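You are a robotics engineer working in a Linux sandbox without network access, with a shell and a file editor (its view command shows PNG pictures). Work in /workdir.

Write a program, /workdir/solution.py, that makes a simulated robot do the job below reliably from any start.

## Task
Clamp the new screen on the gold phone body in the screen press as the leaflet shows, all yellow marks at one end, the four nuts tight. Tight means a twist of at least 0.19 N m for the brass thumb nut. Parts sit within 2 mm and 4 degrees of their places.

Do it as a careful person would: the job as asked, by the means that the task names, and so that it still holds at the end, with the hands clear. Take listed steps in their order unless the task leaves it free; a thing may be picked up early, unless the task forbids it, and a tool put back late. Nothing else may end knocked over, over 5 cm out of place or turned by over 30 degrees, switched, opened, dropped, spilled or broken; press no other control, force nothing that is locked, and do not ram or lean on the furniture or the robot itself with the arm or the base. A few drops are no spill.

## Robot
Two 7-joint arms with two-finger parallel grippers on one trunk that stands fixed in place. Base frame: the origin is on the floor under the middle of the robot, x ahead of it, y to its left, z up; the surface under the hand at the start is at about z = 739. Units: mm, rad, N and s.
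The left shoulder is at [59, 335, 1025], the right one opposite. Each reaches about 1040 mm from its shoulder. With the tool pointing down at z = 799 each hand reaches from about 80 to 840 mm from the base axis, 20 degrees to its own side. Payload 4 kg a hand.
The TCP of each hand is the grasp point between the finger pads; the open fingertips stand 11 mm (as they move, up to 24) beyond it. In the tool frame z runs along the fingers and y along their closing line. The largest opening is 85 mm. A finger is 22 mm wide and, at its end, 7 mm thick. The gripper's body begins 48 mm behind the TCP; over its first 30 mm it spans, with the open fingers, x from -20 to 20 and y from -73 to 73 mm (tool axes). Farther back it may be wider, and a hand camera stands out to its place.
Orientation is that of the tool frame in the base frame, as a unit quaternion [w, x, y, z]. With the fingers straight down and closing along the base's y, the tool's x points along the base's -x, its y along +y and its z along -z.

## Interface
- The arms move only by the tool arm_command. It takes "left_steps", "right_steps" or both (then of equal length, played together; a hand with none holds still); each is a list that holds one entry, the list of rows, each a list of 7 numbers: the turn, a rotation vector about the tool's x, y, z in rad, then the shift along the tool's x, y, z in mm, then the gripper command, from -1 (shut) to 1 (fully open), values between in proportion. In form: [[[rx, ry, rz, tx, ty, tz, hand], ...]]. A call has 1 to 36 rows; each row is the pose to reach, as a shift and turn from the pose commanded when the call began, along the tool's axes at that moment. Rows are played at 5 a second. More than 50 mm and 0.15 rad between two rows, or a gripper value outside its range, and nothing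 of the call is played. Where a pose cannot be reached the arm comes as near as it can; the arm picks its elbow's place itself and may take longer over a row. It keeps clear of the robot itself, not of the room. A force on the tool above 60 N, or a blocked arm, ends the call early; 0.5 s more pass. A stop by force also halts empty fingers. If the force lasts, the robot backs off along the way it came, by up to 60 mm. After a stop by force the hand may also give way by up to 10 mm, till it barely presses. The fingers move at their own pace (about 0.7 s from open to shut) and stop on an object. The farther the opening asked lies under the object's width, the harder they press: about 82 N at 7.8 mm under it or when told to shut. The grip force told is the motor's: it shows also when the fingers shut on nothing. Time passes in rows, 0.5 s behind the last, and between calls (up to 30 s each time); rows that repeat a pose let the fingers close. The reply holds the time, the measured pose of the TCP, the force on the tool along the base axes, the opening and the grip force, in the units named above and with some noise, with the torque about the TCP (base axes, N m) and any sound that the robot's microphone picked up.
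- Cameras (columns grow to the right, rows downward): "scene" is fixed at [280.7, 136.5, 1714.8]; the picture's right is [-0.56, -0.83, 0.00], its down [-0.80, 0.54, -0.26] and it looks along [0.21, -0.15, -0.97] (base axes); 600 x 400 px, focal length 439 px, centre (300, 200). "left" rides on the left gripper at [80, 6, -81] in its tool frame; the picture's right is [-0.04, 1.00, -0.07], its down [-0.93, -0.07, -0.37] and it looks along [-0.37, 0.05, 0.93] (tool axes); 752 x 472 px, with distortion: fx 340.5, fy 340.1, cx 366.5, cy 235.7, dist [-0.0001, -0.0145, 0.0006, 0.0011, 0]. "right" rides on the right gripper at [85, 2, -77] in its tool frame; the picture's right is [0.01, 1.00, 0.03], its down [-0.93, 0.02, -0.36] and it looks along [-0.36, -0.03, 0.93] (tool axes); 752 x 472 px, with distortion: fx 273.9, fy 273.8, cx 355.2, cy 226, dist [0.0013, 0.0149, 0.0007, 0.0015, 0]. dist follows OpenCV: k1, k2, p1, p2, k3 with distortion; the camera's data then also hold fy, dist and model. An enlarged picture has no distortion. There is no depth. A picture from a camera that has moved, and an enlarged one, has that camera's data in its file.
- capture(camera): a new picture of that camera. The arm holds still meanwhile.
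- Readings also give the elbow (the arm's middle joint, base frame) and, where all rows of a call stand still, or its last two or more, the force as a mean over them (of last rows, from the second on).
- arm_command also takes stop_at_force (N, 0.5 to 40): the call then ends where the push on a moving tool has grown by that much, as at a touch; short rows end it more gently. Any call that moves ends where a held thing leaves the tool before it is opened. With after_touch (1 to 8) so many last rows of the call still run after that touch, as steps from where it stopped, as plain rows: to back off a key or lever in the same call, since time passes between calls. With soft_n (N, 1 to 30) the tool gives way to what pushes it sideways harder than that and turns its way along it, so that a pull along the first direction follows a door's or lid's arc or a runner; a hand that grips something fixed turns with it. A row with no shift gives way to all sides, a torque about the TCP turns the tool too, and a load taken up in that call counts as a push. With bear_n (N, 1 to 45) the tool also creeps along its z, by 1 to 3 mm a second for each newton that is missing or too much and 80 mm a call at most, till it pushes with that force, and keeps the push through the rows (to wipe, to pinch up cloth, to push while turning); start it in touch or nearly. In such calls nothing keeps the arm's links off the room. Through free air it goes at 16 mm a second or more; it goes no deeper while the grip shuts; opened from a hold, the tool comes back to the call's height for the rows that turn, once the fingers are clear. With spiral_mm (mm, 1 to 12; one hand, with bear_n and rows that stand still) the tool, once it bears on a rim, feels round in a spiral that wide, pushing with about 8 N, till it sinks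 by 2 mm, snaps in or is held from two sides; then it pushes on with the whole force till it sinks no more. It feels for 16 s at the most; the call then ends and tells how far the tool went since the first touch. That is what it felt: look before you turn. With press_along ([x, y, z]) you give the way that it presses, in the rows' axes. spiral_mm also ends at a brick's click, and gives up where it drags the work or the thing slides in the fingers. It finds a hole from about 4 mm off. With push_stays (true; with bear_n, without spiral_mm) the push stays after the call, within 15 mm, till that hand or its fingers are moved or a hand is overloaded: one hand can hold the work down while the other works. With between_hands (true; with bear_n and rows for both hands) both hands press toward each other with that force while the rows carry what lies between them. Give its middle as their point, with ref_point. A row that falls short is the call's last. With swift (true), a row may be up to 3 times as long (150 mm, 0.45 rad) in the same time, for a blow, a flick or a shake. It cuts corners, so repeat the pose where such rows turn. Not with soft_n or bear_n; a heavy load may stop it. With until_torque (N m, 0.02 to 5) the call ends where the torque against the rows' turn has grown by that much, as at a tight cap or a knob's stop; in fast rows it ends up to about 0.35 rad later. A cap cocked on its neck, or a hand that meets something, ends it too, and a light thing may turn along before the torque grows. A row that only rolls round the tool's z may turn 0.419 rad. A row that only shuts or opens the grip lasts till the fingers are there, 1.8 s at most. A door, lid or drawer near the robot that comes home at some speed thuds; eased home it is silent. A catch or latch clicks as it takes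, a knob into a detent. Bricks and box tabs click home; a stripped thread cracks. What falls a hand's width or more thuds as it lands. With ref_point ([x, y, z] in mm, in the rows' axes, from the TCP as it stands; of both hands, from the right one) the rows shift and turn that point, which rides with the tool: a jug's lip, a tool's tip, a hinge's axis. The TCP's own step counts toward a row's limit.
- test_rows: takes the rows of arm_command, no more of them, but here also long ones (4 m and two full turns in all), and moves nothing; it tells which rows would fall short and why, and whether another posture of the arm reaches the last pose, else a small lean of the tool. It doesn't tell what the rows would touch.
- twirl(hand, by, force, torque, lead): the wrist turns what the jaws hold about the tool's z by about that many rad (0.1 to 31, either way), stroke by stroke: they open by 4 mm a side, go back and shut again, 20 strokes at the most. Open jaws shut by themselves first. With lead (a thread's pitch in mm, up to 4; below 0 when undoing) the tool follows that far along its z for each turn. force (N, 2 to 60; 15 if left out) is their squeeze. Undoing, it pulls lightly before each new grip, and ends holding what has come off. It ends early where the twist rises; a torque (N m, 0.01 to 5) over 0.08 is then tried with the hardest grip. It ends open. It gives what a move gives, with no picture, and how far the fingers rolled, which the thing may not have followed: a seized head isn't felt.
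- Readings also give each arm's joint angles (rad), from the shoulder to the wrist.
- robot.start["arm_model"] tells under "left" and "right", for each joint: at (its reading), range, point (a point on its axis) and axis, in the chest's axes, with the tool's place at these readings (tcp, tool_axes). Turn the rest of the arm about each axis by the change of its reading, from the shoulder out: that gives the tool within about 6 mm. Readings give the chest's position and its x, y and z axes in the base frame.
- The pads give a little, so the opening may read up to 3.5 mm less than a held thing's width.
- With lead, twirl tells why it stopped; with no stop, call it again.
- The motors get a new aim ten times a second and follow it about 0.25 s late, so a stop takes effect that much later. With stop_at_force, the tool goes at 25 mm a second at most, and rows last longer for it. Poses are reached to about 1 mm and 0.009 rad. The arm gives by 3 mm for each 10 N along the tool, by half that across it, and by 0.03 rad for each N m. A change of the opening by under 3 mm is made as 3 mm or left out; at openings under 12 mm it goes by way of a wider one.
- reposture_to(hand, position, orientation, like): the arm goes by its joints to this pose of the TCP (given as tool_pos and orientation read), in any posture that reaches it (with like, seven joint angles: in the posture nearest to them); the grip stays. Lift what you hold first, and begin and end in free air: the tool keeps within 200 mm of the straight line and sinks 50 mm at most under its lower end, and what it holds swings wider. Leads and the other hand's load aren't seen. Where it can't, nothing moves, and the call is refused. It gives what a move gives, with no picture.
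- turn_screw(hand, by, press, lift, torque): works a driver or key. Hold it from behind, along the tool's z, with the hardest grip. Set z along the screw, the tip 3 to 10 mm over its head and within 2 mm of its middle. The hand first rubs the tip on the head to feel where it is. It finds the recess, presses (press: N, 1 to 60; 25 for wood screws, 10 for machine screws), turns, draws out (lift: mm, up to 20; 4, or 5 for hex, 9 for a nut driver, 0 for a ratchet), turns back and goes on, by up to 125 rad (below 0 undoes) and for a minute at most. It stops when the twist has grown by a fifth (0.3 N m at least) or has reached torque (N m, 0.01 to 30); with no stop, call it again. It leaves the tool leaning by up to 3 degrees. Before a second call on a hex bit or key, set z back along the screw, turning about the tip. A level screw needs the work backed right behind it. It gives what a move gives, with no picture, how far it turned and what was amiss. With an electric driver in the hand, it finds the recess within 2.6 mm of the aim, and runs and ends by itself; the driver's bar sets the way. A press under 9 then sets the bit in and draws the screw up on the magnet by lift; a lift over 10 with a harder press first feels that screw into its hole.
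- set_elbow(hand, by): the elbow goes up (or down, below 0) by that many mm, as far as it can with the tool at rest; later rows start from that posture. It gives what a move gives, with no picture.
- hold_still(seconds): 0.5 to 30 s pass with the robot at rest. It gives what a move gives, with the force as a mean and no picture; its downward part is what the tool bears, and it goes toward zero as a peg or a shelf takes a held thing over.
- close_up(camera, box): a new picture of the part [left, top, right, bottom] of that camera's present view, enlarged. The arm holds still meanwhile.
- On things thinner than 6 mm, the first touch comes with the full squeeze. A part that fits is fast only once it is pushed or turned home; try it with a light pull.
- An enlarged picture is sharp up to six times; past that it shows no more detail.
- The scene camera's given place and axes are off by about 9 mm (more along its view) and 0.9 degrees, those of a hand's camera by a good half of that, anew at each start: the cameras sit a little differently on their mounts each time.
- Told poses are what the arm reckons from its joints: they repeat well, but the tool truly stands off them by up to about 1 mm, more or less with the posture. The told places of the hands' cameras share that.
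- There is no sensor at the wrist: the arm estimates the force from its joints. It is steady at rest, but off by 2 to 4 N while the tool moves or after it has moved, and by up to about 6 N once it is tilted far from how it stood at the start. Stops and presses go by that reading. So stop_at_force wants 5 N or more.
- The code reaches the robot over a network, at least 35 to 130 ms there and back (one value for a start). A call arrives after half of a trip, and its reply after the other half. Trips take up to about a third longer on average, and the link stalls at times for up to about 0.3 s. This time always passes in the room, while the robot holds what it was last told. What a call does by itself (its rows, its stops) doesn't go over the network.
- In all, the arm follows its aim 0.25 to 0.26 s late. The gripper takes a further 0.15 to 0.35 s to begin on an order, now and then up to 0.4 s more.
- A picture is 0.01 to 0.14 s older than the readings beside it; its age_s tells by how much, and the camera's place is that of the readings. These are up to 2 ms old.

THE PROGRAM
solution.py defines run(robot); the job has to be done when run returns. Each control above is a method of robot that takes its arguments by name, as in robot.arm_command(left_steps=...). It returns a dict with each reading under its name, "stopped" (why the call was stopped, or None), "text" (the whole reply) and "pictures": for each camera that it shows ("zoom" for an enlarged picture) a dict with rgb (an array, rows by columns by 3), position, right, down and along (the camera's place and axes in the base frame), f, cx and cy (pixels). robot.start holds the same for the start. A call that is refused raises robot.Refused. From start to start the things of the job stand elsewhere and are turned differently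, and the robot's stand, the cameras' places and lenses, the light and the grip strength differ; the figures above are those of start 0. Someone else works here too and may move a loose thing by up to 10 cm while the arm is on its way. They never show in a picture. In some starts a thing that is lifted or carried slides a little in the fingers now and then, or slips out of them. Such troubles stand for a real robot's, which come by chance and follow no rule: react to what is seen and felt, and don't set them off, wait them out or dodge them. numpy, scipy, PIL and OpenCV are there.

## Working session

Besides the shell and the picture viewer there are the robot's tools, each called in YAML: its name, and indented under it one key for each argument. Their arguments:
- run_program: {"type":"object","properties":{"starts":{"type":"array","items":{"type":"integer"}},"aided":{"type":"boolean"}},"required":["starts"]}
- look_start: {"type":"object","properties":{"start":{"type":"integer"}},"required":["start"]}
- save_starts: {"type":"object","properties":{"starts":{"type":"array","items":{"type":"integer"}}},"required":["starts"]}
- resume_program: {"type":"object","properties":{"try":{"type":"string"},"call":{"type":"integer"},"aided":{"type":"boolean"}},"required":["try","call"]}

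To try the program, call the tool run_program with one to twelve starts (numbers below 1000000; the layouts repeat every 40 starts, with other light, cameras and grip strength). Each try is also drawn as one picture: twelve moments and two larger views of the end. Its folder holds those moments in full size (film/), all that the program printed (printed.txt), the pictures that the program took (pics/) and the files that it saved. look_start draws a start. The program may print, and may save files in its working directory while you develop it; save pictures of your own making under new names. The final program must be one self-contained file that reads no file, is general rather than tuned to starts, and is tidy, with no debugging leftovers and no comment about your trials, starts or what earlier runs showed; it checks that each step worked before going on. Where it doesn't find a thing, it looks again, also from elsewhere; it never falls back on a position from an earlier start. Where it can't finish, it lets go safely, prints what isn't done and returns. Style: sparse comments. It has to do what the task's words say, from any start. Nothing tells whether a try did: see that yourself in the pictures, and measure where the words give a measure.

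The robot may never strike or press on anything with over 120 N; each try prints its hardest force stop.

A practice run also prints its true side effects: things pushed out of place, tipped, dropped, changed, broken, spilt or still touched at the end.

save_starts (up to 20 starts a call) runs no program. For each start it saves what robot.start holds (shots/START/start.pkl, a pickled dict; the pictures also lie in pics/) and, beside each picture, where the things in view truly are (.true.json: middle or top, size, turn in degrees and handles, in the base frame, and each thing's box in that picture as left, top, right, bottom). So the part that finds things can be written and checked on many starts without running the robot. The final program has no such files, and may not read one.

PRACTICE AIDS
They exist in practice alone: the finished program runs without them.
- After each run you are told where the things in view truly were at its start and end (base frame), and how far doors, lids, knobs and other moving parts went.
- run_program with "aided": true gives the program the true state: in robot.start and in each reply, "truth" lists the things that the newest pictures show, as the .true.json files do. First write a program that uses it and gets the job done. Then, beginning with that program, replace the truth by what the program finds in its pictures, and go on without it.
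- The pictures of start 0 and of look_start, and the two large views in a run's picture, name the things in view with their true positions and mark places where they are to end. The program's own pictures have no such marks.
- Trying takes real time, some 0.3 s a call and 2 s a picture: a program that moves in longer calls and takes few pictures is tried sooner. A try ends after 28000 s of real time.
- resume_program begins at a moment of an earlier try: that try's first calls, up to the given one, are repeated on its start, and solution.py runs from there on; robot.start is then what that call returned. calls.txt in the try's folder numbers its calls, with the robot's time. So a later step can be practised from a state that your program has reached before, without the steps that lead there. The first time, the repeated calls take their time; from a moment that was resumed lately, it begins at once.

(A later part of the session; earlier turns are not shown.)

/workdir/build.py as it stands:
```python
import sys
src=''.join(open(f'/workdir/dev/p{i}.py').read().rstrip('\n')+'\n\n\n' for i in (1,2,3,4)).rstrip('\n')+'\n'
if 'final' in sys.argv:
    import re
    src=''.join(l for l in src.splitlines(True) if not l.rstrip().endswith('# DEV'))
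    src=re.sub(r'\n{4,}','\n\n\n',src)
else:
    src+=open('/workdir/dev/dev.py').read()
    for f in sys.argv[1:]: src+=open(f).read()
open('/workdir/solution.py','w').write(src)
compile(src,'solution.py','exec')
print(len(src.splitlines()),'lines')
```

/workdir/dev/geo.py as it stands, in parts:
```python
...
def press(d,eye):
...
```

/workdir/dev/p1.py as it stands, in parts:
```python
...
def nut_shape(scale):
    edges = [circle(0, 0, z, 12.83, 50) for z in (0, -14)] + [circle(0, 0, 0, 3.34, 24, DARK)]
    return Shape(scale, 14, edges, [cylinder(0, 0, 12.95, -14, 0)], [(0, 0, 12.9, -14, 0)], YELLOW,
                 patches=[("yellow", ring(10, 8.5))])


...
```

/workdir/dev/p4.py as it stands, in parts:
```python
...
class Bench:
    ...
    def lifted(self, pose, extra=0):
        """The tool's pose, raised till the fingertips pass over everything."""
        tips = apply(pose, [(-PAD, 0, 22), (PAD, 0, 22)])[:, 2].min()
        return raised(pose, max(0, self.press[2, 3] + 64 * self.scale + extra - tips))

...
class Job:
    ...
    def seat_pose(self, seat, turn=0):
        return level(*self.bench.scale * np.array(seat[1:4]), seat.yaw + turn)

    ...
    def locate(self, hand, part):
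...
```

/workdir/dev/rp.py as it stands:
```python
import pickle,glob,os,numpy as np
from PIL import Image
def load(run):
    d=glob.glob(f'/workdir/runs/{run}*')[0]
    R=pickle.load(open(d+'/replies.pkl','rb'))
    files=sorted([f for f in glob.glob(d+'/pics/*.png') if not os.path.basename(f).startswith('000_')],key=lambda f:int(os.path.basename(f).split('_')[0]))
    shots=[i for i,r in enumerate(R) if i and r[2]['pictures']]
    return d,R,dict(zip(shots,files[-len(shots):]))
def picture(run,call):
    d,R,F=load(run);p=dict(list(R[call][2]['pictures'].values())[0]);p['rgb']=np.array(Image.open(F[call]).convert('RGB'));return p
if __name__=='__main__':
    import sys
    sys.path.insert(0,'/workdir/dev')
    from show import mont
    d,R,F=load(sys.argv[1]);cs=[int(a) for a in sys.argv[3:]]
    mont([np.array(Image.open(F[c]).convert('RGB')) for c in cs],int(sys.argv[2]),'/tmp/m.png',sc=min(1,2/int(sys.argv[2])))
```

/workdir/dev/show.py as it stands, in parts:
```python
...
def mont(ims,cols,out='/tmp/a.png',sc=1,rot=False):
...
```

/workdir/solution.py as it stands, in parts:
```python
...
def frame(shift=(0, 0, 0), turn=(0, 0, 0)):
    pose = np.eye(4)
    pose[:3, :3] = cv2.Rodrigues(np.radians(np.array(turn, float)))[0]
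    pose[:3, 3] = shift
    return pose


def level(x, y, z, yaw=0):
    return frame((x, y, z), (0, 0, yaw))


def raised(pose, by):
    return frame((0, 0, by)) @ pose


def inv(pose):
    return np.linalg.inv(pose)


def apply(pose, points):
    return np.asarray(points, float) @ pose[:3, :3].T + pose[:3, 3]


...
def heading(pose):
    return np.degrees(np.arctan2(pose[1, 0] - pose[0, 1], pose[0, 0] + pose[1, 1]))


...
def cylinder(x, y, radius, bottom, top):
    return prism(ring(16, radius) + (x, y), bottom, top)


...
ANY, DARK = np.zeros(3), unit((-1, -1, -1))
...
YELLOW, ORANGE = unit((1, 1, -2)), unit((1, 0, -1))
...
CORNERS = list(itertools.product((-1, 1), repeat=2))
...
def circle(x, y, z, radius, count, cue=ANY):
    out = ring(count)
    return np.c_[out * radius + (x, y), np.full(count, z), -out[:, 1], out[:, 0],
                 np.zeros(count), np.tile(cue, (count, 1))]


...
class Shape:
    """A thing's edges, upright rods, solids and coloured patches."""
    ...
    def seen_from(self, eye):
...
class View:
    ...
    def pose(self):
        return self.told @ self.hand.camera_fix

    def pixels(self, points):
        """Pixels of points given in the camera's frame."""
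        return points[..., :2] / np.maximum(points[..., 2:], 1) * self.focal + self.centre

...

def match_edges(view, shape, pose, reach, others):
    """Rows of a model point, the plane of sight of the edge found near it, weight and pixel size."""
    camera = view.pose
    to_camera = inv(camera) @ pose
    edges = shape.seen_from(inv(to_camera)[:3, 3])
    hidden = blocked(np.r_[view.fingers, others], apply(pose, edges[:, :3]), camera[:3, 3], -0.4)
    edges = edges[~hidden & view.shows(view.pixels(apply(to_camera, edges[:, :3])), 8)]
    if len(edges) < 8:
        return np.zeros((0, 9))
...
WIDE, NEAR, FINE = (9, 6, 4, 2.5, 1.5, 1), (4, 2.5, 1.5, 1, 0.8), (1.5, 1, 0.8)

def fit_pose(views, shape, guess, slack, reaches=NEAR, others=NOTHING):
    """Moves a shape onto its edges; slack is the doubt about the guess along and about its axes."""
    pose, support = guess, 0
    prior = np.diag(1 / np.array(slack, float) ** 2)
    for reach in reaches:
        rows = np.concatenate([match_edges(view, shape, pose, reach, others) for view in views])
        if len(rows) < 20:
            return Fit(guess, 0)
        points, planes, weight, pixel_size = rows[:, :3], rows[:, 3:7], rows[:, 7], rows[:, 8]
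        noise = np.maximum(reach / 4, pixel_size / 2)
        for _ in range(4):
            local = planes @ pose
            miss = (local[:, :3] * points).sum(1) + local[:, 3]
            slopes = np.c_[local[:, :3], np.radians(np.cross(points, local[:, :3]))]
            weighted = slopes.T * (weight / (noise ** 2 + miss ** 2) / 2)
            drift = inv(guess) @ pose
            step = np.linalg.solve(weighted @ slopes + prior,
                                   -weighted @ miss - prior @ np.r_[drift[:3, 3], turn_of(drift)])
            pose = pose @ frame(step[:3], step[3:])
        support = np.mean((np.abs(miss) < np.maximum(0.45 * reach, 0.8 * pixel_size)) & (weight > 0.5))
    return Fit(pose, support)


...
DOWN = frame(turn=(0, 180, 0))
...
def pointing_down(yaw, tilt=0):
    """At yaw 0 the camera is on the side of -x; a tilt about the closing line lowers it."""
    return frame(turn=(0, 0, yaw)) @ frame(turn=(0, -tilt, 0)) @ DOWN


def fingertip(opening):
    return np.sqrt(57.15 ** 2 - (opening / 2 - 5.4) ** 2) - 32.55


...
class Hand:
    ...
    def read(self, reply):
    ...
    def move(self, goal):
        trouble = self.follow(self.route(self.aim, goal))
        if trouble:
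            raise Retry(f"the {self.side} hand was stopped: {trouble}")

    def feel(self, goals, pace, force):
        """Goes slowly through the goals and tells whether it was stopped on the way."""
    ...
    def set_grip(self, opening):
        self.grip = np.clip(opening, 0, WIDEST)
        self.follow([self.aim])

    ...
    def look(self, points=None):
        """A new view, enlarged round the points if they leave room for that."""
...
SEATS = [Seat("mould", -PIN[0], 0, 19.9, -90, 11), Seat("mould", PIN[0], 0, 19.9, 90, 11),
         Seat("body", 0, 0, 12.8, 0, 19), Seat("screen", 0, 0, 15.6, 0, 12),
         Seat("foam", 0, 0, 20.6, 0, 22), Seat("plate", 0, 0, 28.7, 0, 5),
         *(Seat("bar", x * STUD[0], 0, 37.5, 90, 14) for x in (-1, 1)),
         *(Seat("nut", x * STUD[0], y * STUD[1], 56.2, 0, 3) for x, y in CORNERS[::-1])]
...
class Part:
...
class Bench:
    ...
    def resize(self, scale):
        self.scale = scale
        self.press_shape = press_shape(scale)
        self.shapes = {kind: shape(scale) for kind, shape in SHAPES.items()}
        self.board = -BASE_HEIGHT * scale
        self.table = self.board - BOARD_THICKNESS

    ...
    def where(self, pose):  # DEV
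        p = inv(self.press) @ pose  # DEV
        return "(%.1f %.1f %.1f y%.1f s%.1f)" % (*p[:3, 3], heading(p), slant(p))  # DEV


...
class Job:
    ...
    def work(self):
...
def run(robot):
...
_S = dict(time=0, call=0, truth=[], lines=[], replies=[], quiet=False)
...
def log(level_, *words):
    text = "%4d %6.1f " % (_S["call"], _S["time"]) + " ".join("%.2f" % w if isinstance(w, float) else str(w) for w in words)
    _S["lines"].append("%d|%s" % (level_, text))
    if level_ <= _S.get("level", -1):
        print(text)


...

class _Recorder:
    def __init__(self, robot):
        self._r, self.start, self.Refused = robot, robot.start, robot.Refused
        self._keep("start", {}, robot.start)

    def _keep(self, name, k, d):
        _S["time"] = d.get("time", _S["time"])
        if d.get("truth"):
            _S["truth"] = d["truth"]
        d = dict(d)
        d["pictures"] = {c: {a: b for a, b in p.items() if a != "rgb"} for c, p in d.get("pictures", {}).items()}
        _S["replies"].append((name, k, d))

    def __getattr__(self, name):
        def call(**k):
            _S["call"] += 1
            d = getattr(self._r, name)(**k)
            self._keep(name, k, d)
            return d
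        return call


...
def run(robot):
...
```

```bash
cd /workdir && ls runs/008_start0; grep '  press' runs/008_start0/log.txt | cut -c3-90; cat >> dev/rp.py <<'EOF'

class Done(BaseException): pass
class Replay:
    class Refused(Exception): pass
    def __init__(s,run,upto=10**9):
        s.d,s.R,s.F=load(run);s.i=0;s.upto=min(upto,len(s.R)-1)
        s.start=s.R[0][2]
        for c,p in s.start['pictures'].items(): p['rgb']=np.array(Image.open(f'{s.d}/pics/000_{c}.png').convert('RGB'))
    def __getattr__(s,name):
        def call(**k):
            s.i+=1
            if s.i>s.upto: raise Done
            n,_,d=s.R[s.i]
            if n!=name: print('replay diverges at',s.i,n,name);raise Done
            for p in d['pictures'].values(): p['rgb']=np.array(Image.open(s.F[s.i]).convert('RGB'))
            return d
        return call
def replay(run,upto=10**9,src=None,level=-2):
    r=Replay(run,upto);G={'__name__':'sol'}
    exec(open(src or r.d+'/solution.py').read(),G);G['_S']['level']=level
    fits=[];f0=G['fit_pose']
    def fp(views,shape,guess,slack,*a,**k):
        o=f0(views,shape,guess,slack,*a,**k);fits.append(dict(call=r.i,views=views,shape=shape,guess=guess,slack=slack,rest=a,out=o,truth=G['_S']['truth']));return o
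    G['fit_pose']=fp
    job=G['Job'](G['_Recorder'](r))
    try: job.work()
    except Done: pass
    except G['GiveUp'] as e: print('giveup',e)
    return G,job,fits
def overlay(G,view,shape,pose,others=None,up=1,crop=False):
    import cv2
    im=cv2.resize(np.clip(view.rgb*1.2,0,255).astype(np.uint8),None,fx=up,fy=up)
    M=G['inv'](view.pose)@pose;e=shape.seen_from(G['inv'](M)[:3,3])
    hid=G['blocked'](np.r_[view.fingers,G['NOTHING'] if others is None else others],G['apply'](pose,e[:,:3]),view.pose[:3,3],-0.4)
    px=(view.pixels(G['apply'](M,e[~hid,:3]))+.5)*up-.5
    for p in px: cv2.circle(im,tuple(int(v) for v in np.round(p*8)),10,(255,0,255),-1,cv2.LINE_AA,3)
    if crop and len(px):
        a=np.maximum(px.min(0)-30,0).astype(int);b=(px.max(0)+30).astype(int);im=im[a[1]:b[1],a[0]:b[0]]
    return im
EOF
ls runs/008_start0/solution.py || cp solution.py runs/008_start0/solution.py
cat > /tmp/a.py <<'EOF'
import sys;sys.path.insert(0,'/workdir/dev')
from rp import *;from show import mont
G,job,fits=replay('008')
b=job.bench;ims=[]
for f in fits:
    if abs(f['shape'].height-14)<.2 and len(f['views'])==1:
        v=f['views'][0];sh=f['shape'];P=f['out'].pose
        rows=G['match_edges'](v,sh,P,1,f['rest'][1]);loc=rows[:,3:7]@P;miss=(loc[:,:3]*rows[:,:3]).sum(1)+loc[:,3]
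        rad=G['unit'](rows[:,:3]*(1,1,0));k=(loc[:,:3]*rad).sum(1);r=np.hypot(*rows[:,:2].T)
        o=[]
        for m in ((r>10)&(rows[:,2]==0),(r<10),(r>10)&(rows[:,2]<-13.9)): o.append(np.median(-miss[m]/k[m]))
        print(f['call'],v.hand.side,b.where(P),'dr top/hole/bottom',np.array(o))
        ims.append(overlay(G,v,sh,P,f['rest'][1],1,True))
mont(ims[:10],5,'/tmp/m.png')
EOF
python /tmp/a.py
```

```text
calls.txt
film
film.png
log.txt
pics
printed.txt
replies.pkl
solution.py
  42   68.3   press 0.85 [0.03 0.05 0.22] [-0.1  -0.48  0.27]
  44   69.8   press 0.84 [0.14 0.02 0.48] [-0.04 -0.45  0.39]
  56   92.3   press 0.84 [-0.77 -0.56 -0.47] [-0.39  0.    0.19]
  58   93.8   press 0.83 [-0.99 -0.36 -0.68] [-0.05  0.01  0.3 ]
  69  111.5   press 0.87 [ 0.38 -0.55 -0.65] [-0.25 -0.53 -0.02]
  71  113.0   press 0.91 [ 0.38 -0.26 -0.51] [-0.28 -0.21  0.27]
  84  138.9   press 0.88 [0.18 0.11 0.27] [-0.49 -0.21  0.17]
  86  140.4   press 0.93 [0.14 0.18 0.38] [-0.79  0.07  0.15]
  98  160.8   press 0.96 [ 0.4  -0.49 -0.68] [0.01 0.07 0.25]
 100  162.3   press 0.97 [ 0.53 -0.15 -0.78] [-0.22  0.05  0.11]
 112  185.0   press 0.92 [0.12 0.23 0.3 ] [-0.61 -0.05  0.31]
 114  186.6   press 0.93 [0.14 0.26 0.47] [-0.81 -0.27  0.32]
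 125  204.2   press 1.00 [-0.08  0.12  0.51] [-0.19 -0.28  0.47]
 127  205.6   press 0.97 [ 0.23 -0.04  0.17] [-0.08 -0.62  0.08]
 139  226.5   press 0.97 [-0.55 -0.58 -0.46] [-0.18 -0.18  0.31]
 141  228.0   press 0.91 [-0.45 -0.5  -0.38] [-0.37 -0.02  0.12]
 152  249.2   press 0.92 [-0.48 -0.2  -0.53] [-0.19  0.09  0.29]
 154  250.7   press 0.00 [0. 0. 0.] [0.04 0.22 0.15]
 265  444.5   press 0.00 [0. 0. 0.] [ 0.03 -0.   -0.14]
 267  446.0   press 0.00 [0. 0. 0.] [-0.16 -0.24 -0.25]
 584  855.4   press 0.79 [ 1.11 -0.38  0.03] [ 0.5  -0.13  0.29]
 586  856.8   press 0.81 [ 0.76 -0.26 -0.28] [ 0.08 -0.48  0.52]
 742 1087.2   press 0.00 [0. 0. 0.] [0.37 0.1  0.14]
 744 1088.7   press 0.00 [0. 0. 0.] [ 0.16 -0.12  0.22]
runs/008_start0/solution.py
147 right (314.7 -26.9 -0.3 y4.6 s1.1) dr top/hole/bottom [ 0.02 -0.02 -0.17]
152 right (30.0 47.9 73.1 y30.4 s1.5) dr top/hole/bottom [-0.01 -0.01 -0.22]
154 right (31.3 48.8 63.1 y30.4 s0.6) dr top/hole/bottom [-0.   -0.   -0.04]
258 right (32.3 49.0 50.4 y30.4 s0.6) dr top/hole/bottom [-0.01 -0.01 -0.12]
260 right (299.7 51.7 -2.0 y-2.9 s4.8) dr top/hole/bottom [-0.   -0.02 -0.07]
265 right (31.7 -46.9 73.3 y30.2 s1.8) dr top/hole/bottom [ 0.01  0.01 -0.13]
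267 right (32.7 -47.7 62.7 y30.3 s0.7) dr top/hole/bottom [ 0.02  0.01 -0.09]
576 right (31.5 -46.8 50.4 y30.6 s0.4) dr top/hole/bottom [-0.02 -0.01  0.09]
579 left (-330.2 50.8 1.8 y5.8 s1.2) dr top/hole/bottom [ 0.01 -0.03 -0.24]
584 left (-31.5 47.4 72.9 y-30.1 s1.6) dr top/hole/bottom [-0.02 -0.01  0.15]
586 left (-31.8 46.4 62.7 y-30.0 s2.2) dr top/hole/bottom [ 0.02 -0.   -0.18]
735 left (-31.1 48.8 51.1 y-30.0 s0.5) dr top/hole/bottom [-0.   -0.03 -0.14]
737 left (-332.5 -16.2 -1.5 y0.1 s1.9) dr top/hole/bottom [ 0.08 -0.   -0.63]
742 left (-29.7 -48.5 74.1 y-29.9 s0.8) dr top/hole/bottom [ 0.03  0.01 -0.5 ]
744 left (-31.7 -48.1 63.5 y-29.9 s0.6) dr top/hole/bottom [ 0.04 -0.   -0.09]
973 left (-32.4 -48.0 50.8 y-30.0 s0.7) dr top/hole/bottom [ 0.   -0.02 -0.03]
```

View /tmp/m.png

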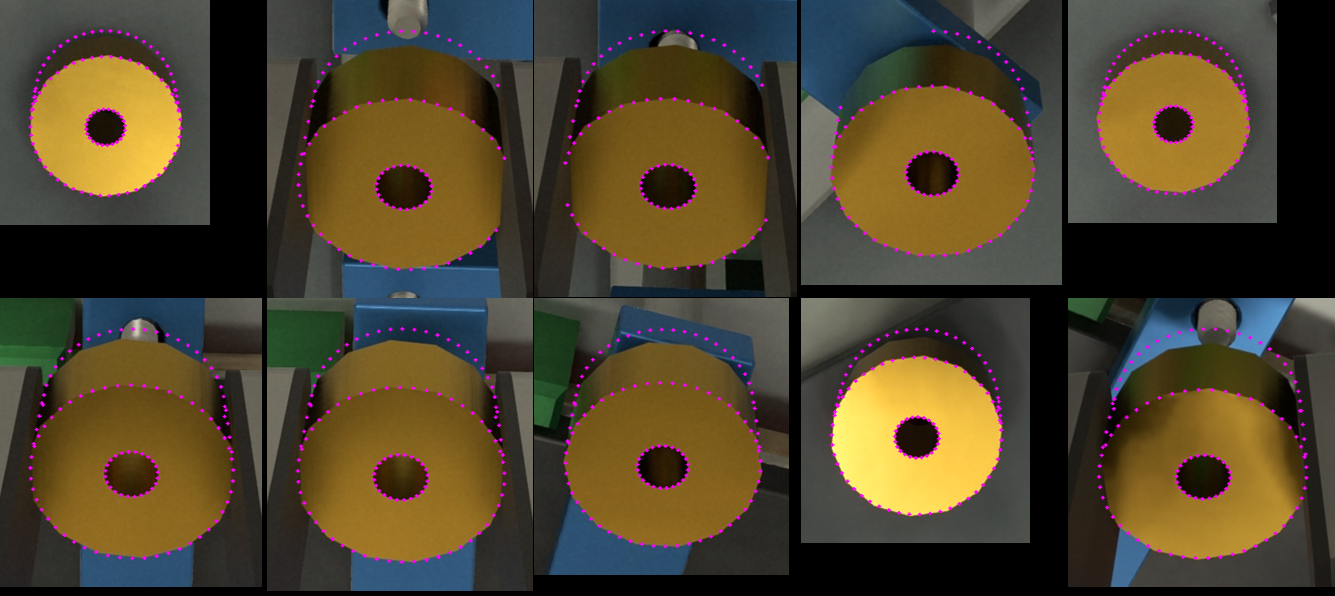

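```bash
cd /workdir && ls runs/005_start0/pics/*.png | tr '\n' ' '; cat > /tmp/a.py <<'EOF'
import sys;sys.path.insert(0,'/workdir/dev')
from rp import *;from show import mont
import glob
fs=sorted(glob.glob('/workdir/runs/005_start0/pics/*zoom.png'))
ims=[np.array(Image.open(f).convert('RGB')) for f in fs[-6:]]
mont(ims,3,'/tmp/m.png',sc=.66)
EOF
python /tmp/a.py; python - <<'EOF'
import json
for s in range(20):
    T={(t['name'],tuple(t['centre'])):t for c in('scene','left','right') for t in json.load(open(f'/workdir/shots/{s}/pics/000_{c}.true.json'))['things']}.values()
    print(s,[(t['size'][0],t['size'][2],t['tilt']) for t in T if 'nut' in t['name']],[(t['size'],t['foot_top_z']) for t in T if 'foam' in t['name']],[t['foot_top_z'][0] for t in T if 'nut' in t['name']][:1])
EOF
```

```text
runs/005_start0/pics/000_left.png runs/005_start0/pics/000_right.png runs/005_start0/pics/000_scene.png runs/005_start0/pics/006_zoom.png runs/005_start0/pics/009_zoom.png runs/005_start0/pics/011_zoom.png runs/005_start0/pics/013_zoom.png runs/005_start0/pics/022_left.png runs/005_start0/pics/027_left.png runs/005_start0/pics/036_left.png runs/005_start0/pics/038_zoom.png runs/005_start0/pics/041_zoom.png runs/005_start0/pics/044_left.png runs/005_start0/pics/045_zoom.png runs/005_start0/pics/048_left.png runs/005_start0/pics/049_zoom.png runs/005_start0/pics/052_left.png runs/005_start0/pics/053_zoom.png runs/005_start0/pics/056_left.png runs/005_start0/pics/057_zoom.png runs/005_start0/pics/059_left.png runs/005_start0/pics/061_zoom.png runs/005_start0/pics/063_left.png runs/005_start0/pics/064_zoom.png 0 [(26.0, 14.0, 0), (26.0, 14.0, 0), (26.0, 14.0, 0), (26.0, 14.0, 0)] [([123.0, 57.0, 5.0], [748.0, 758.0])] [745.0]
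1 [(28.0, 15.0, 0), (28.0, 15.0, 0), (28.0, 15.0, 0), (28.0, 15.0, 0)] [([132.0, 61.0, 5.0], [736.0, 749.0])] [736.0]
2 [(27.0, 15.0, 0), (27.0, 15.0, 0), (27.0, 15.0, 0), (27.0, 15.0, 0)] [([130.0, 60.0, 5.0], [753.0, 766.0])] [752.0]
3 [(27.0, 15.0, 0), (27.0, 15.0, 0), (27.0, 15.0, 0), (27.0, 15.0, 0)] [([128.0, 59.0, 5.0], [759.0, 769.0])] [756.0]
4 [(26.0, 14.0, 0), (26.0, 14.0, 0), (26.0, 14.0, 0), (26.0, 14.0, 0)] [([121.0, 56.0, 5.0], [758.0, 767.0])] [754.0]
5 [(26.0, 14.0, 0), (26.0, 14.0, 0), (26.0, 14.0, 0), (26.0, 14.0, 0)] [([124.0, 57.0, 5.0], [744.0, 754.0])] [741.0]
6 [(26.0, 14.0, 0), (26.0, 14.0, 0), (26.0, 14.0, 0), (26.0, 14.0, 0)] [([125.0, 58.0, 5.0], [747.0, 757.0])] [744.0]
7 [(24.0, 13.0, 0), (24.0, 13.0, 0), (24.0, 13.0, 0), (24.0, 13.0, 0)] [([115.0, 53.0, 5.0], [748.0, 759.0])] [746.0]
8 [(25.0, 13.0, 0), (25.0, 13.0, 0), (25.0, 13.0, 0), (25.0, 13.0, 0)] [([117.0, 54.0, 5.0], [743.0, 754.0])] [741.0]
9 [(28.0, 15.0, 0), (28.0, 15.0, 0), (28.0, 15.0, 0), (28.0, 15.0, 0)] [([133.0, 61.0, 5.0], [742.0, 756.0])] [743.0]
10 [(26.0, 14.0, 0), (26.0, 14.0, 0), (26.0, 14.0, 0), (26.0, 14.0, 0)] [([121.0, 56.0, 5.0], [748.0, 758.0])] [745.0]
11 [(26.0, 14.0, 0), (26.0, 14.0, 0), (26.0, 14.0, 0), (26.0, 14.0, 0)] [([121.0, 56.0, 5.0], [743.0, 754.0])] [740.0]
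12 [(24.0, 13.0, 0), (24.0, 13.0, 0), (24.0, 13.0, 0), (24.0, 13.0, 0)] [([115.0, 53.0, 5.0], [748.0, 757.0])] [744.0]
13 [(27.0, 14.0, 0), (27.0, 14.0, 0), (27.0, 14.0, 0), (27.0, 14.0, 0)] [([127.0, 59.0, 5.0], [759.0, 769.0])] [755.0]
14 [(25.0, 14.0, 0), (25.0, 14.0, 0), (25.0, 14.0, 0), (25.0, 14.0, 0)] [([119.0, 55.0, 5.0], [749.0, 760.0])] [747.0]
15 [(25.0, 13.0, 0), (25.0, 13.0, 0), (25.0, 13.0, 0), (25.0, 13.0, 0)] [([116.0, 54.0, 5.0], [758.0, 769.0])] [756.0]
16 [(25.0, 13.0, 0), (25.0, 13.0, 0), (25.0, 13.0, 0), (25.0, 13.0, 0)] [([116.0, 54.0, 5.0], [739.0, 750.0])] [737.0]
17 [(25.0, 13.0, 0), (25.0, 13.0, 0), (25.0, 13.0, 0), (25.0, 13.0, 0)] [([116.0, 54.0, 5.0], [749.0, 761.0])] [748.0]
18 [(25.0, 14.0, 0), (25.0, 14.0, 0), (25.0, 14.0, 0), (25.0, 14.0, 0)] [([120.0, 56.0, 5.0], [753.0, 762.0])] [749.0]
19 [(25.0, 13.0, 0), (25.0, 13.0, 0), (25.0, 13.0, 0), (25.0, 13.0, 0)] [([117.0, 54.0, 5.0], [759.0, 767.0])] [754.0]
```

View /tmp/m.png

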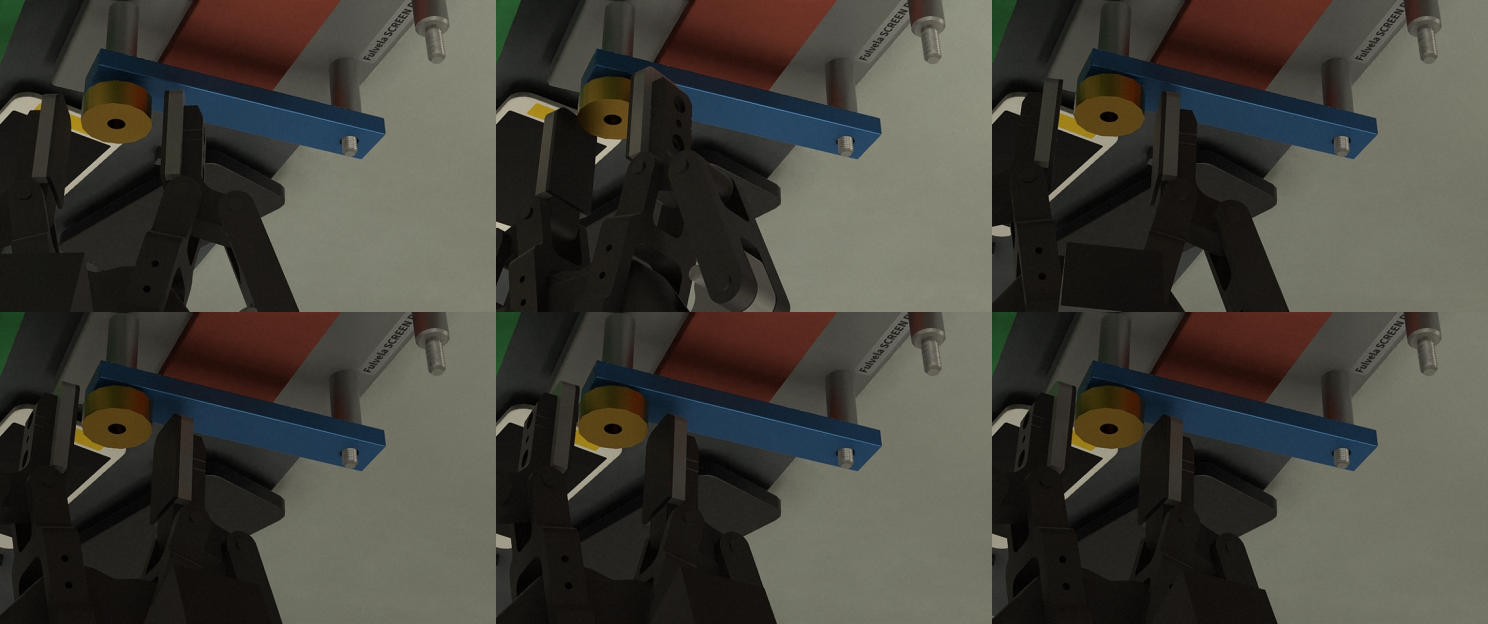

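```bash
cd /workdir && cat > /tmp/a.py <<'EOF'
import sys;sys.path.insert(0,'/workdir/dev')
from rp import *;from show import mont
G,job,fits=replay('008');globals().update({k:v for k,v in G.items() if not k.startswith('__') and k!='run'})
b=job.bench
for h in (9,10,10.5,11,12):
  sh=Shape(1,14,[circle(0,0,z,12.83,50) for z in (0,-h)]+[circle(0,0,0,3.34,24,DARK)],[cylinder(0,0,12.95,-h,0)],[(0,0,12.9,-h,0)],YELLOW)
  o=[]
  for f in fits:
    if abs(f['shape'].height-14)<.2 and len(f['views'])==1:
        P=f['out'].pose;P=level(*P[:3,3]);ft=fit_pose(f['views'],sh,P,(3,3,3,.5,.5,5),NEAR,f['rest'][1])
        rows=match_edges(f['views'][0],sh,ft.pose,1,f['rest'][1]);loc=rows[:,3:7]@ft.pose;miss=(loc[:,:3]*rows[:,:3]).sum(1)+loc[:,3];m=rows[:,2]<-h+.01
        o.append((ft.support,np.median(-miss[m]/loc[m,2])-h,(inv(f['views'][0].hand.press)@ft.pose)[2,3]))
  print(h,*np.array(o).T,sep='\n')
EOF
sed -i "s/^    return G,job,fits/    G['fit_pose']=f0\n    return G,job,fits/" dev/rp.py; python /tmp/a.py
cat > dev/mkresume.py <<'EOF'
# mkresume.py run call exp.py : solution.py = current parts + the bench's state at that call + experiment(job)
import sys,base64,subprocess;sys.path.insert(0,'/workdir/dev')
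from rp import *
G,job,fits=replay(sys.argv[1],int(sys.argv[2]));b=job.bench
L=lambda a:None if a is None else np.array(a).tolist()
st=dict(scale=float(b.scale),press=L(b.press),parts=[(p.kind,L(p.pose),None if p.seat is None else G['SEATS'].index(p.seat)) for p in b.parts],
  hands=[dict({k:L(getattr(h,k)) for k in('aim','grip','mount','camera_fix','press','hold','parked')},part=b.parts.index(h.part) if h.part in b.parts else None) for h in b.hands])
open('/tmp/state.py','w').write('''
_STATE=%r
def _run(robot):
    robot.start["pictures"]={c:robot.capture(camera=c)["pictures"][c] for c in("left","right")}
    robot.start["arm_model"]={c:dict(point=[0,(58.5,335*k,0)]) for c,k in(("left",1),("right",-1))}
    job=Job(robot);b=job.bench;b.resize(_STATE["scale"]);b.press=np.array(_STATE["press"])
    for k,p,s in _STATE["parts"]:
        b.parts.append(Part(k,b.shapes[k],np.array(p)));b.parts[-1].seat=None if s is None else SEATS[s]
    for h,s in zip(b.hands,_STATE["hands"]):
        for k,v in s.items(): setattr(h,k,np.array(v) if isinstance(v,list) else v)
        h.part=None if s["part"] is None else b.parts[s["part"]]
    experiment(job)
'''%st)
subprocess.run(['python','/workdir/build.py','/tmp/state.py',*sys.argv[3:]])
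EOF
cat > /tmp/e.py <<'EOF'
def experiment(job):
    _S["level"]=1
    b=job.bench;L,R=b.hands;foam=[p for p in b.parts if p.kind=="foam"][0]
    def T(): return [(t["centre"],t["foot_top_z"],t["tilt"]) for t in _S["truth"] if "foam" in t["name"]]
    hover=R.aim.copy();c=foam.pose[:3,3]
    board=b.press[2,3]+b.board
    L.grip=85
    L.move(frame(c+(-70,170,110))@pointing_down(250,35))
    for w in (52,48,42):
        R.set_grip(68)
        goal=level(c[0],c[1],board+2+fingertip(w),heading(hover@DOWN))@DOWN
        R.feel([raised(goal,35),goal],5,9)
        R.set_grip(w);R.look();log(1,w,R.opening,R.force,_S["replies"][-2][2]["right_grasp_force"],T())
        R.move(raised(goal,70));R.look();L.look(apply(R.pose,[(70*i,40*j,40) for i,j in CORNERS]));log(1,"up",R.pose[2,3]-fingertip(w),T())
        R.feel([raised(goal,2)],5,9)
        R.set_grip(68);R.move(hover);R.look();log(1,"back",T())
EOF
python dev/mkresume.py 008 92 /tmp/e.py; sed -n 90,94p runs/008_start0/calls.txt
```

```text
9
[0.93 0.9  0.79 0.94 0.91 0.76 0.77 0.88 0.88 0.83 0.75 0.93 0.87 0.72 0.7  0.93]
[ -9.69  -9.56 -10.1   -9.59  -9.9  -10.89 -10.63  -9.72  -9.34  -9.43  -9.78  -9.59  -9.59  -9.95 -10.33  -9.78]
[ 0.57 75.75 64.73 51.57  0.59 73.78 63.51 51.18  1.91 74.4  64.97 52.16  1.62 75.99 64.61 51.85]
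10
[0.96 0.87 0.95 1.   0.96 0.78 0.95 0.98 0.89 0.86 0.91 0.98 0.89 0.88 0.88 0.97]
[-10.   -10.03 -10.13 -10.   -10.27 -10.81 -10.33  -9.99 -10.02  -9.91 -10.07 -10.02 -10.12 -10.14 -10.19 -10.08]
[ 0.04 74.61 64.68 50.95  0.08 74.18 63.81 50.69  1.17 73.33 64.39 51.47  0.72 75.7  65.04 51.25]
10.5
[0.96 0.9  0.97 0.99 0.96 0.89 0.96 0.97 0.88 0.92 0.91 0.98 0.91 0.89 0.87 0.96]
[-10.32 -10.39 -10.54 -10.2  -10.56 -10.85 -10.67 -10.28 -10.26 -10.29 -10.35 -10.27 -10.4  -10.47 -10.58 -10.31]
[-0.32 73.9  63.99 50.48 -0.32 74.17 63.37 50.13  0.78 72.61 63.89 51.01  0.26 74.88 64.07 50.77]
11
[0.96 0.91 0.97 0.96 0.96 0.9  0.98 0.97 0.88 0.89 0.89 0.97 0.88 0.86 0.89 0.96]
[-10.59 -10.71 -10.83 -10.46 -10.83 -11.27 -11.04 -10.49 -10.47 -10.49 -10.74 -10.57 -10.71 -10.75 -10.95 -10.56]
[-0.64 73.27 63.35 50.1  -0.74 73.7  62.88 49.82  0.52 72.17 63.35 50.6  -0.16 74.14 63.19 50.38]
12
[0.9  0.8  0.83 0.84 0.94 0.86 0.92 0.85 0.85 0.71 0.79 0.85 0.82 0.73 0.78 0.84]
[-11.27 -10.99 -11.27 -10.48 -11.21 -11.85 -11.41 -10.69 -10.92 -10.76 -10.98 -10.49 -10.91 -11.53 -11.45 -10.72]
[-0.97 72.63 62.53 50.09 -1.19 72.68 62.11 49.6   0.2  71.66 62.95 50.63 -0.7  72.6  61.92 50.23]
1202 lines
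90 145.9 s close_up
91 149.4 s arm_command
92 152.0 s arm_command
93 152.1 s close_up
94 155.9 s arm_command
```

resume_program:
  try: "008_start0"
  call: 92
  aided: true

```text
start 0: the program ran to its end; ended at 208 s after 36 calls; force stops 0; side effects: none; picture: runs/009_start0/film.png
truly, at the start (base frame, mm): green mould end middle [657.0, 89.0, 757.0], turned -174.0 degrees; blue clamp bar middle [526.0, 299.0, 756.0], turned 90.0 degrees; green mould end middle [667.0, -14.0, 757.0], turned -174.0 degrees; blue clamp bar middle [603.0, -239.0, 756.0], turned 105.0 degrees; gold phone body middle [653.0, -132.0, 756.0], turned -120.0 degrees; new white screen middle [600.0, 203.0, 754.0], turned 83.0 degrees; orange foam pad middle [555.0, -148.0, 753.0], turned -84.0 degrees; black pressure plate middle [516.0, 207.0, 756.0], turned 75.0 degrees; brass thumb nut middle [508.0, 356.0, 752.0], turned -85.0 degrees; brass thumb nut middle [575.0, 360.0, 752.0], turned 127.0 degrees; brass thumb nut middle [567.0, -289.0, 752.0], turned -174.0 degrees; brass thumb nut middle [642.0, -266.0, 752.0], turned -161.0 degrees; blue contact plate middle [582.0, -427.0, 756.0], turned -84.0 degrees; screen press middle [560.0, 27.0, 773.0], turned -84.0 degrees; green radio board middle [662.0, -419.0, 756.0], turned -84.0 degrees; grey job board middle [589.0, 30.0, 746.0], turned -84.0 degrees
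truly, at the end (base frame, mm): blue clamp bar middle [526.0, 299.0, 756.0], turned 90.0 degrees; green mould end middle [566.0, -33.0, 770.0], turned -84.0 degrees; blue clamp bar middle [603.0, -239.0, 756.0], turned 105.0 degrees; new white screen middle [560.0, 27.0, 773.0], turned -84.0 degrees; orange foam pad middle [555.0, -144.0, 751.0], turned -84.0 degrees; black pressure plate middle [516.0, 207.0, 756.0], turned 75.0 degrees; brass thumb nut middle [508.0, 356.0, 752.0], turned -85.0 degrees; brass thumb nut middle [575.0, 360.0, 752.0], turned 127.0 degrees; brass thumb nut middle [567.0, -289.0, 752.0], turned -174.0 degrees; brass thumb nut middle [642.0, -266.0, 752.0], turned -161.0 degrees; screen press middle [560.0, 27.0, 773.0], turned -84.0 degrees; grey job board middle [589.0, 30.0, 746.0], turned -84.0 degrees; blue contact plate middle [582.0, -427.0, 756.0], turned -84.0 degrees; green radio board middle [662.0, -419.0, 756.0], turned -84.0 degrees; leaflet middle [821.0, 41.0, 872.0], turned -82.0 degrees; test fixture middle [616.0, -560.0, 765.0], turned -84.0 degrees
   7  166.7 52 52.1 [-0.4 -1.   2.5] 0.00 [([555.0, -149.0, 753.0], [744.0, 763.0], 0)]
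  10  168.4 up 816.74 [([557.0, -153.0, 752.0], [745.0, 758.0], 4)]
  14  174.9 back [([557.0, -153.0, 752.0], [745.0, 758.0], 4)]
  18  181.1 48 48.3 [-0.4  1.1  2.1] 0.10 [([554.0, -154.0, 756.0], [743.0, 769.0], 7)]
  21  182.8 up 816.71 [([553.0, -143.0, 752.0], [746.0, 758.0], 3)]
  25  189.1 back [([553.0, -143.0, 752.0], [746.0, 758.0], 3)]
  29  199.3 42 42.6 [ 1.1 -0.4  2.4] 0.20 [([555.0, -143.0, 756.0], [743.0, 769.0], 5)]
  32  201.0 up 816.77 [([555.0, -149.0, 817.0], [795.0, 839.0], 7)]
  36  207.5 back [([555.0, -144.0, 751.0], [744.0, 759.0], 2)]
  36  207.5 end: real 91 cpu 1 retries 0
```

```bash
cd /workdir && python dev/rp.py 009 3 7 9 10 18 20 21 29 31 32
```

```text
(no output)
```

View /tmp/m.png

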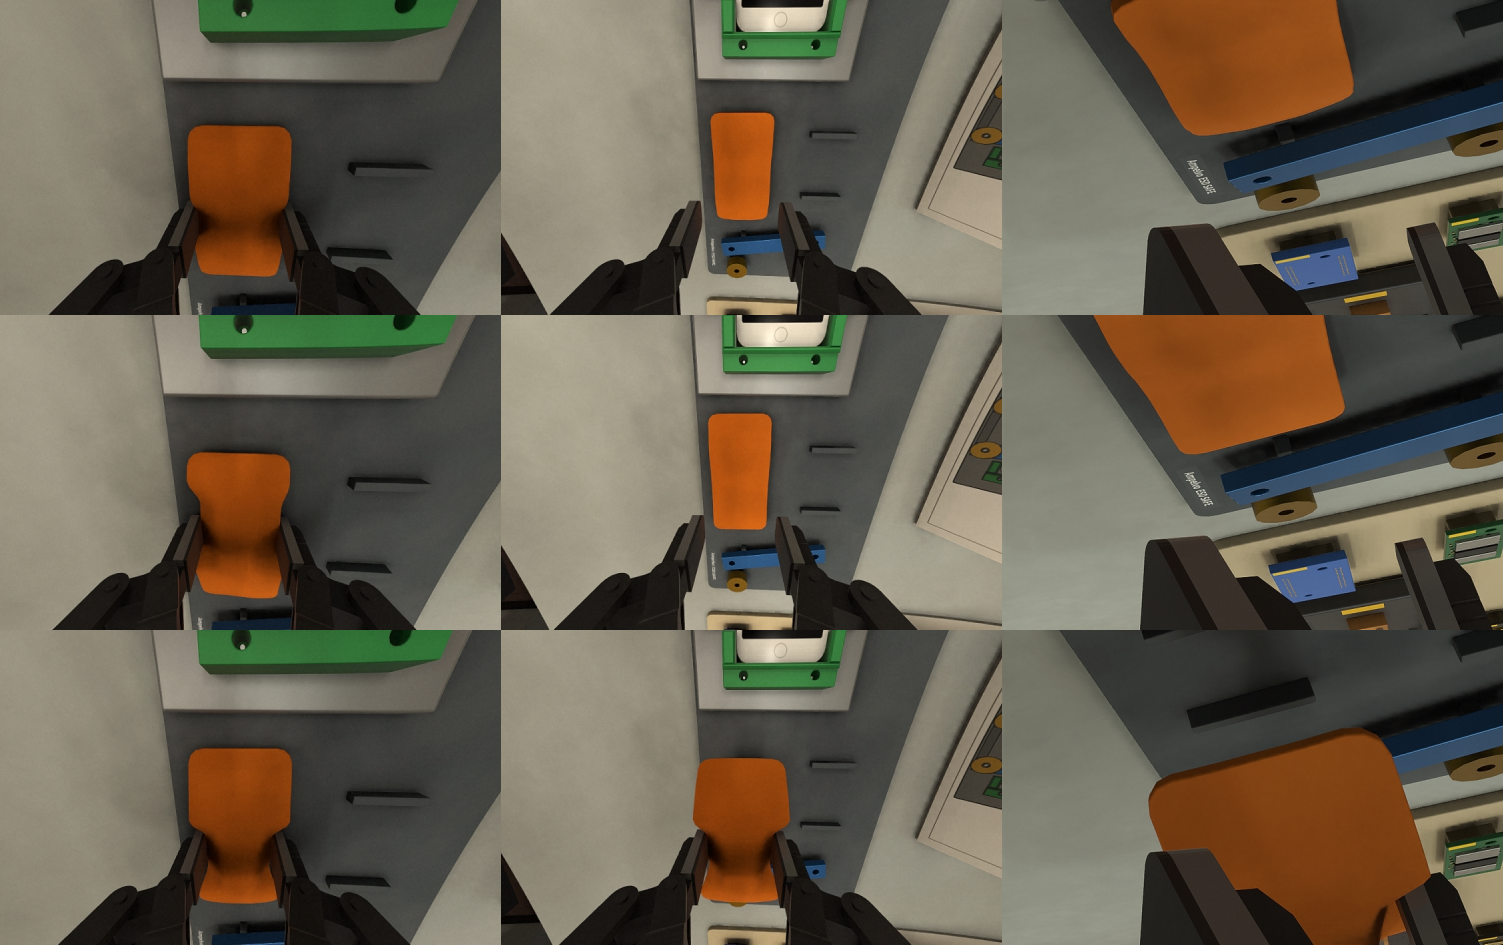

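```bash
cd /workdir && python - <<'EOF'
s=open('dev/p1.py').read()
s=s.replace("for z in (0, -14)] + [circle(0, 0, 0, 3.34","for z in (0, -10)] + [circle(0, 0, 0, 3.32").replace("circle(0, 0, z, 12.83, 50)","circle(0, 0, z, 12.8, 50)").replace("[cylinder(0, 0, 12.95, -14, 0)], [(0, 0, 12.9, -14, 0)]","[cylinder(0, 0, 12.92, -10, 0)], [(0, 0, 12.87, -10, 0)]")
open('dev/p1.py','w').write(s)
EOF
cat > /tmp/e.py <<'EOF'
def experiment(job):
    _S["level"]=0
    b=job.bench;L,R=b.hands;foam=[p for p in b.parts if p.kind=="foam"][0]
    def T(): return [(t["centre"],t["foot_top_z"],t["tilt"],t["yaw"]) for t in _S["truth"] if "foam" in t["name"]]
    yaw=heading(R.aim@DOWN)-heading(foam.pose);yaw=180*round(yaw/180)
    floor=b.press[2,3]+b.board
    seat=R.press@job.seat_pose(SEATS[4])
    L.grip=85
    L.move(frame(apply(b.press,(-170,-170,110)))@pointing_down(heading(b.press)+45+360,45))
    for w,up in ((38,2),(38,1),(30,1),(20,1),(44,1),(34,1)):
        R.set_grip(68)
        c=foam.pose[:3,3]
        goal=level(c[0],c[1],floor+up+fingertip(w),heading(foam.pose)+yaw)@DOWN
        R.feel([raised(goal,35),goal],5,9)
        for g in np.linspace(58,w,3): R.set_grip(g)
        R.look();log(0,w,R.opening,R.force,_S["replies"][-2][2]["right_grasp_force"],T())
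        goal=level(*seat[:2,3],b.press[2,3]+15.6+1.5+fingertip(w),heading(seat)+yaw)@DOWN
        R.move(b.lifted(R.aim,25));R.move(b.lifted(goal,25));R.look();L.look(apply(R.pose,[(80*i,50*j,z) for i,j in CORNERS for z in(0,60)]));log(0,"up",R.pose[2,3]-fingertip(w),T())
        R.feel([goal],4,9);R.look();log(0,"down",T())
        for g in np.linspace(w,64,4)[1:]: R.set_grip(g)
        R.move(b.lifted(goal));foam.pose=seat
        try: job.locate(R,foam)
        except Retry: pass
        log(0,"placed",b.where(foam.pose),T())
        floor=b.press[2,3]+15.6
EOF
python dev/mkresume.py 008 92 /tmp/e.py
```

```text
1211 lines
```

resume_program:
  try: "008_start0"
  call: 92
  aided: true

```text
start 0: the program ran to its end; ended at 158 s after 4 calls; force stops 0; side effects: none; picture: runs/010_start0/film.png
truly, at the start (base frame, mm): green mould end middle [657.0, 89.0, 757.0], turned -174.0 degrees; blue clamp bar middle [526.0, 299.0, 756.0], turned 90.0 degrees; green mould end middle [667.0, -14.0, 757.0], turned -174.0 degrees; blue clamp bar middle [603.0, -239.0, 756.0], turned 105.0 degrees; gold phone body middle [653.0, -132.0, 756.0], turned -120.0 degrees; new white screen middle [600.0, 203.0, 754.0], turned 83.0 degrees; orange foam pad middle [555.0, -148.0, 753.0], turned -84.0 degrees; black pressure plate middle [516.0, 207.0, 756.0], turned 75.0 degrees; brass thumb nut middle [508.0, 356.0, 752.0], turned -85.0 degrees; brass thumb nut middle [575.0, 360.0, 752.0], turned 127.0 degrees; brass thumb nut middle [567.0, -289.0, 752.0], turned -174.0 degrees; brass thumb nut middle [642.0, -266.0, 752.0], turned -161.0 degrees; blue contact plate middle [582.0, -427.0, 756.0], turned -84.0 degrees; screen press middle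 [560.0, 27.0, 773.0], turned -84.0 degrees; green radio board middle [662.0, -419.0, 756.0], turned -84.0 degrees; grey job board middle [589.0, 30.0, 746.0], turned -84.0 degrees
truly, at the end (base frame, mm): green mould end middle [554.0, 88.0, 770.0], turned 96.0 degrees; blue clamp bar middle [526.0, 299.0, 756.0], turned 90.0 degrees; green mould end middle [566.0, -33.0, 770.0], turned -84.0 degrees; blue clamp bar middle [603.0, -239.0, 756.0], turned 105.0 degrees; new white screen middle [560.0, 27.0, 773.0], turned -84.0 degrees; orange foam pad middle [555.0, -148.0, 753.0], turned -84.0 degrees; black pressure plate middle [516.0, 207.0, 756.0], turned 75.0 degrees; brass thumb nut middle [508.0, 356.0, 752.0], turned -85.0 degrees; brass thumb nut middle [575.0, 360.0, 752.0], turned 127.0 degrees; brass thumb nut middle [567.0, -289.0, 752.0], turned -174.0 degrees; brass thumb nut middle [642.0, -266.0, 752.0], turned -161.0 degrees; screen press middle [560.0, 27.0, 773.0], turned -84.0 degrees; grey job board middle [589.0, 30.0, 746.0], turned -84.0 degrees; blue contact plate middle [582.0, -427.0, 756.0], turned -84.0 degrees; green radio board middle [662.0, -419.0, 756.0], turned -84.0 degrees; leaflet middle [821.0, 41.0, 872.0], turned -82.0 degrees
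   4  158.0 Traceback (most recent call last):
  File "solution.py", line 1169, in run
    _run(_Recorder(robot))
    ~~~~^^^^^^^^^^^^^^^^^^
  File "solution.py", line 1186, in _run
    experiment(job)
    ~~~~~~~~~~^^^^^
  File "solution.py", line 1195, in experiment
    L.move(frame(apply(b.press,(-170,-170,110)))@pointing_down(heading(b.press)+45+360,45))
    ~~~~~~^^^^^^^^^^^^^^^^^^^^^^^^^^^^^^^^^^^^^^^^^^^^^^^^^^^^^^^^^^^^^^^^^^^^^^^^^^^^^^^^^
  File "solution.py", line 621, in move
    raise Retry(f"the {self.side} hand was stopped: {trouble}")
<run_path>.Retry: the left hand was stopped: out of reach

   4  158.0 end: real 5 cpu 0 retries 0
```

```bash
cd /workdir && grep move runs/010_start0/log.txt | cut -c1-330; sed -i 's/(-170,-170,110)))@pointing_down(heading(b.press)+45+360,45)/(-220,-90,110)))@pointing_down(280,35)/' /tmp/e.py; python dev/mkresume.py 008 92 /tmp/e.py
```

```text
2|   3  157.2   move left 22 err [ 0.5  -0.04 -0.99] [-0.03 -0.02 -0.15] F [0.8 3.6 1. ] open 85.1 roll 202/203 sw -42 
2|   4  158.0   move left 6 err [-1.87 31.63 16.44] [16.34  6.23 18.55] F [1.6 3.3 0.5] open 85.1 roll 201/202 sw -42 ['left hand out of reach, approached as far as the arm can: row 1 (row 1: joint 4 at its end (1 is at the shoulder); short by 7.0 mm and 0.087 rad)']
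    L.move(frame(apply(b.press,(-170,-170,110)))@pointing_down(heading(b.press)+45+360,45))
  File "solution.py", line 621, in move
1211 lines
```

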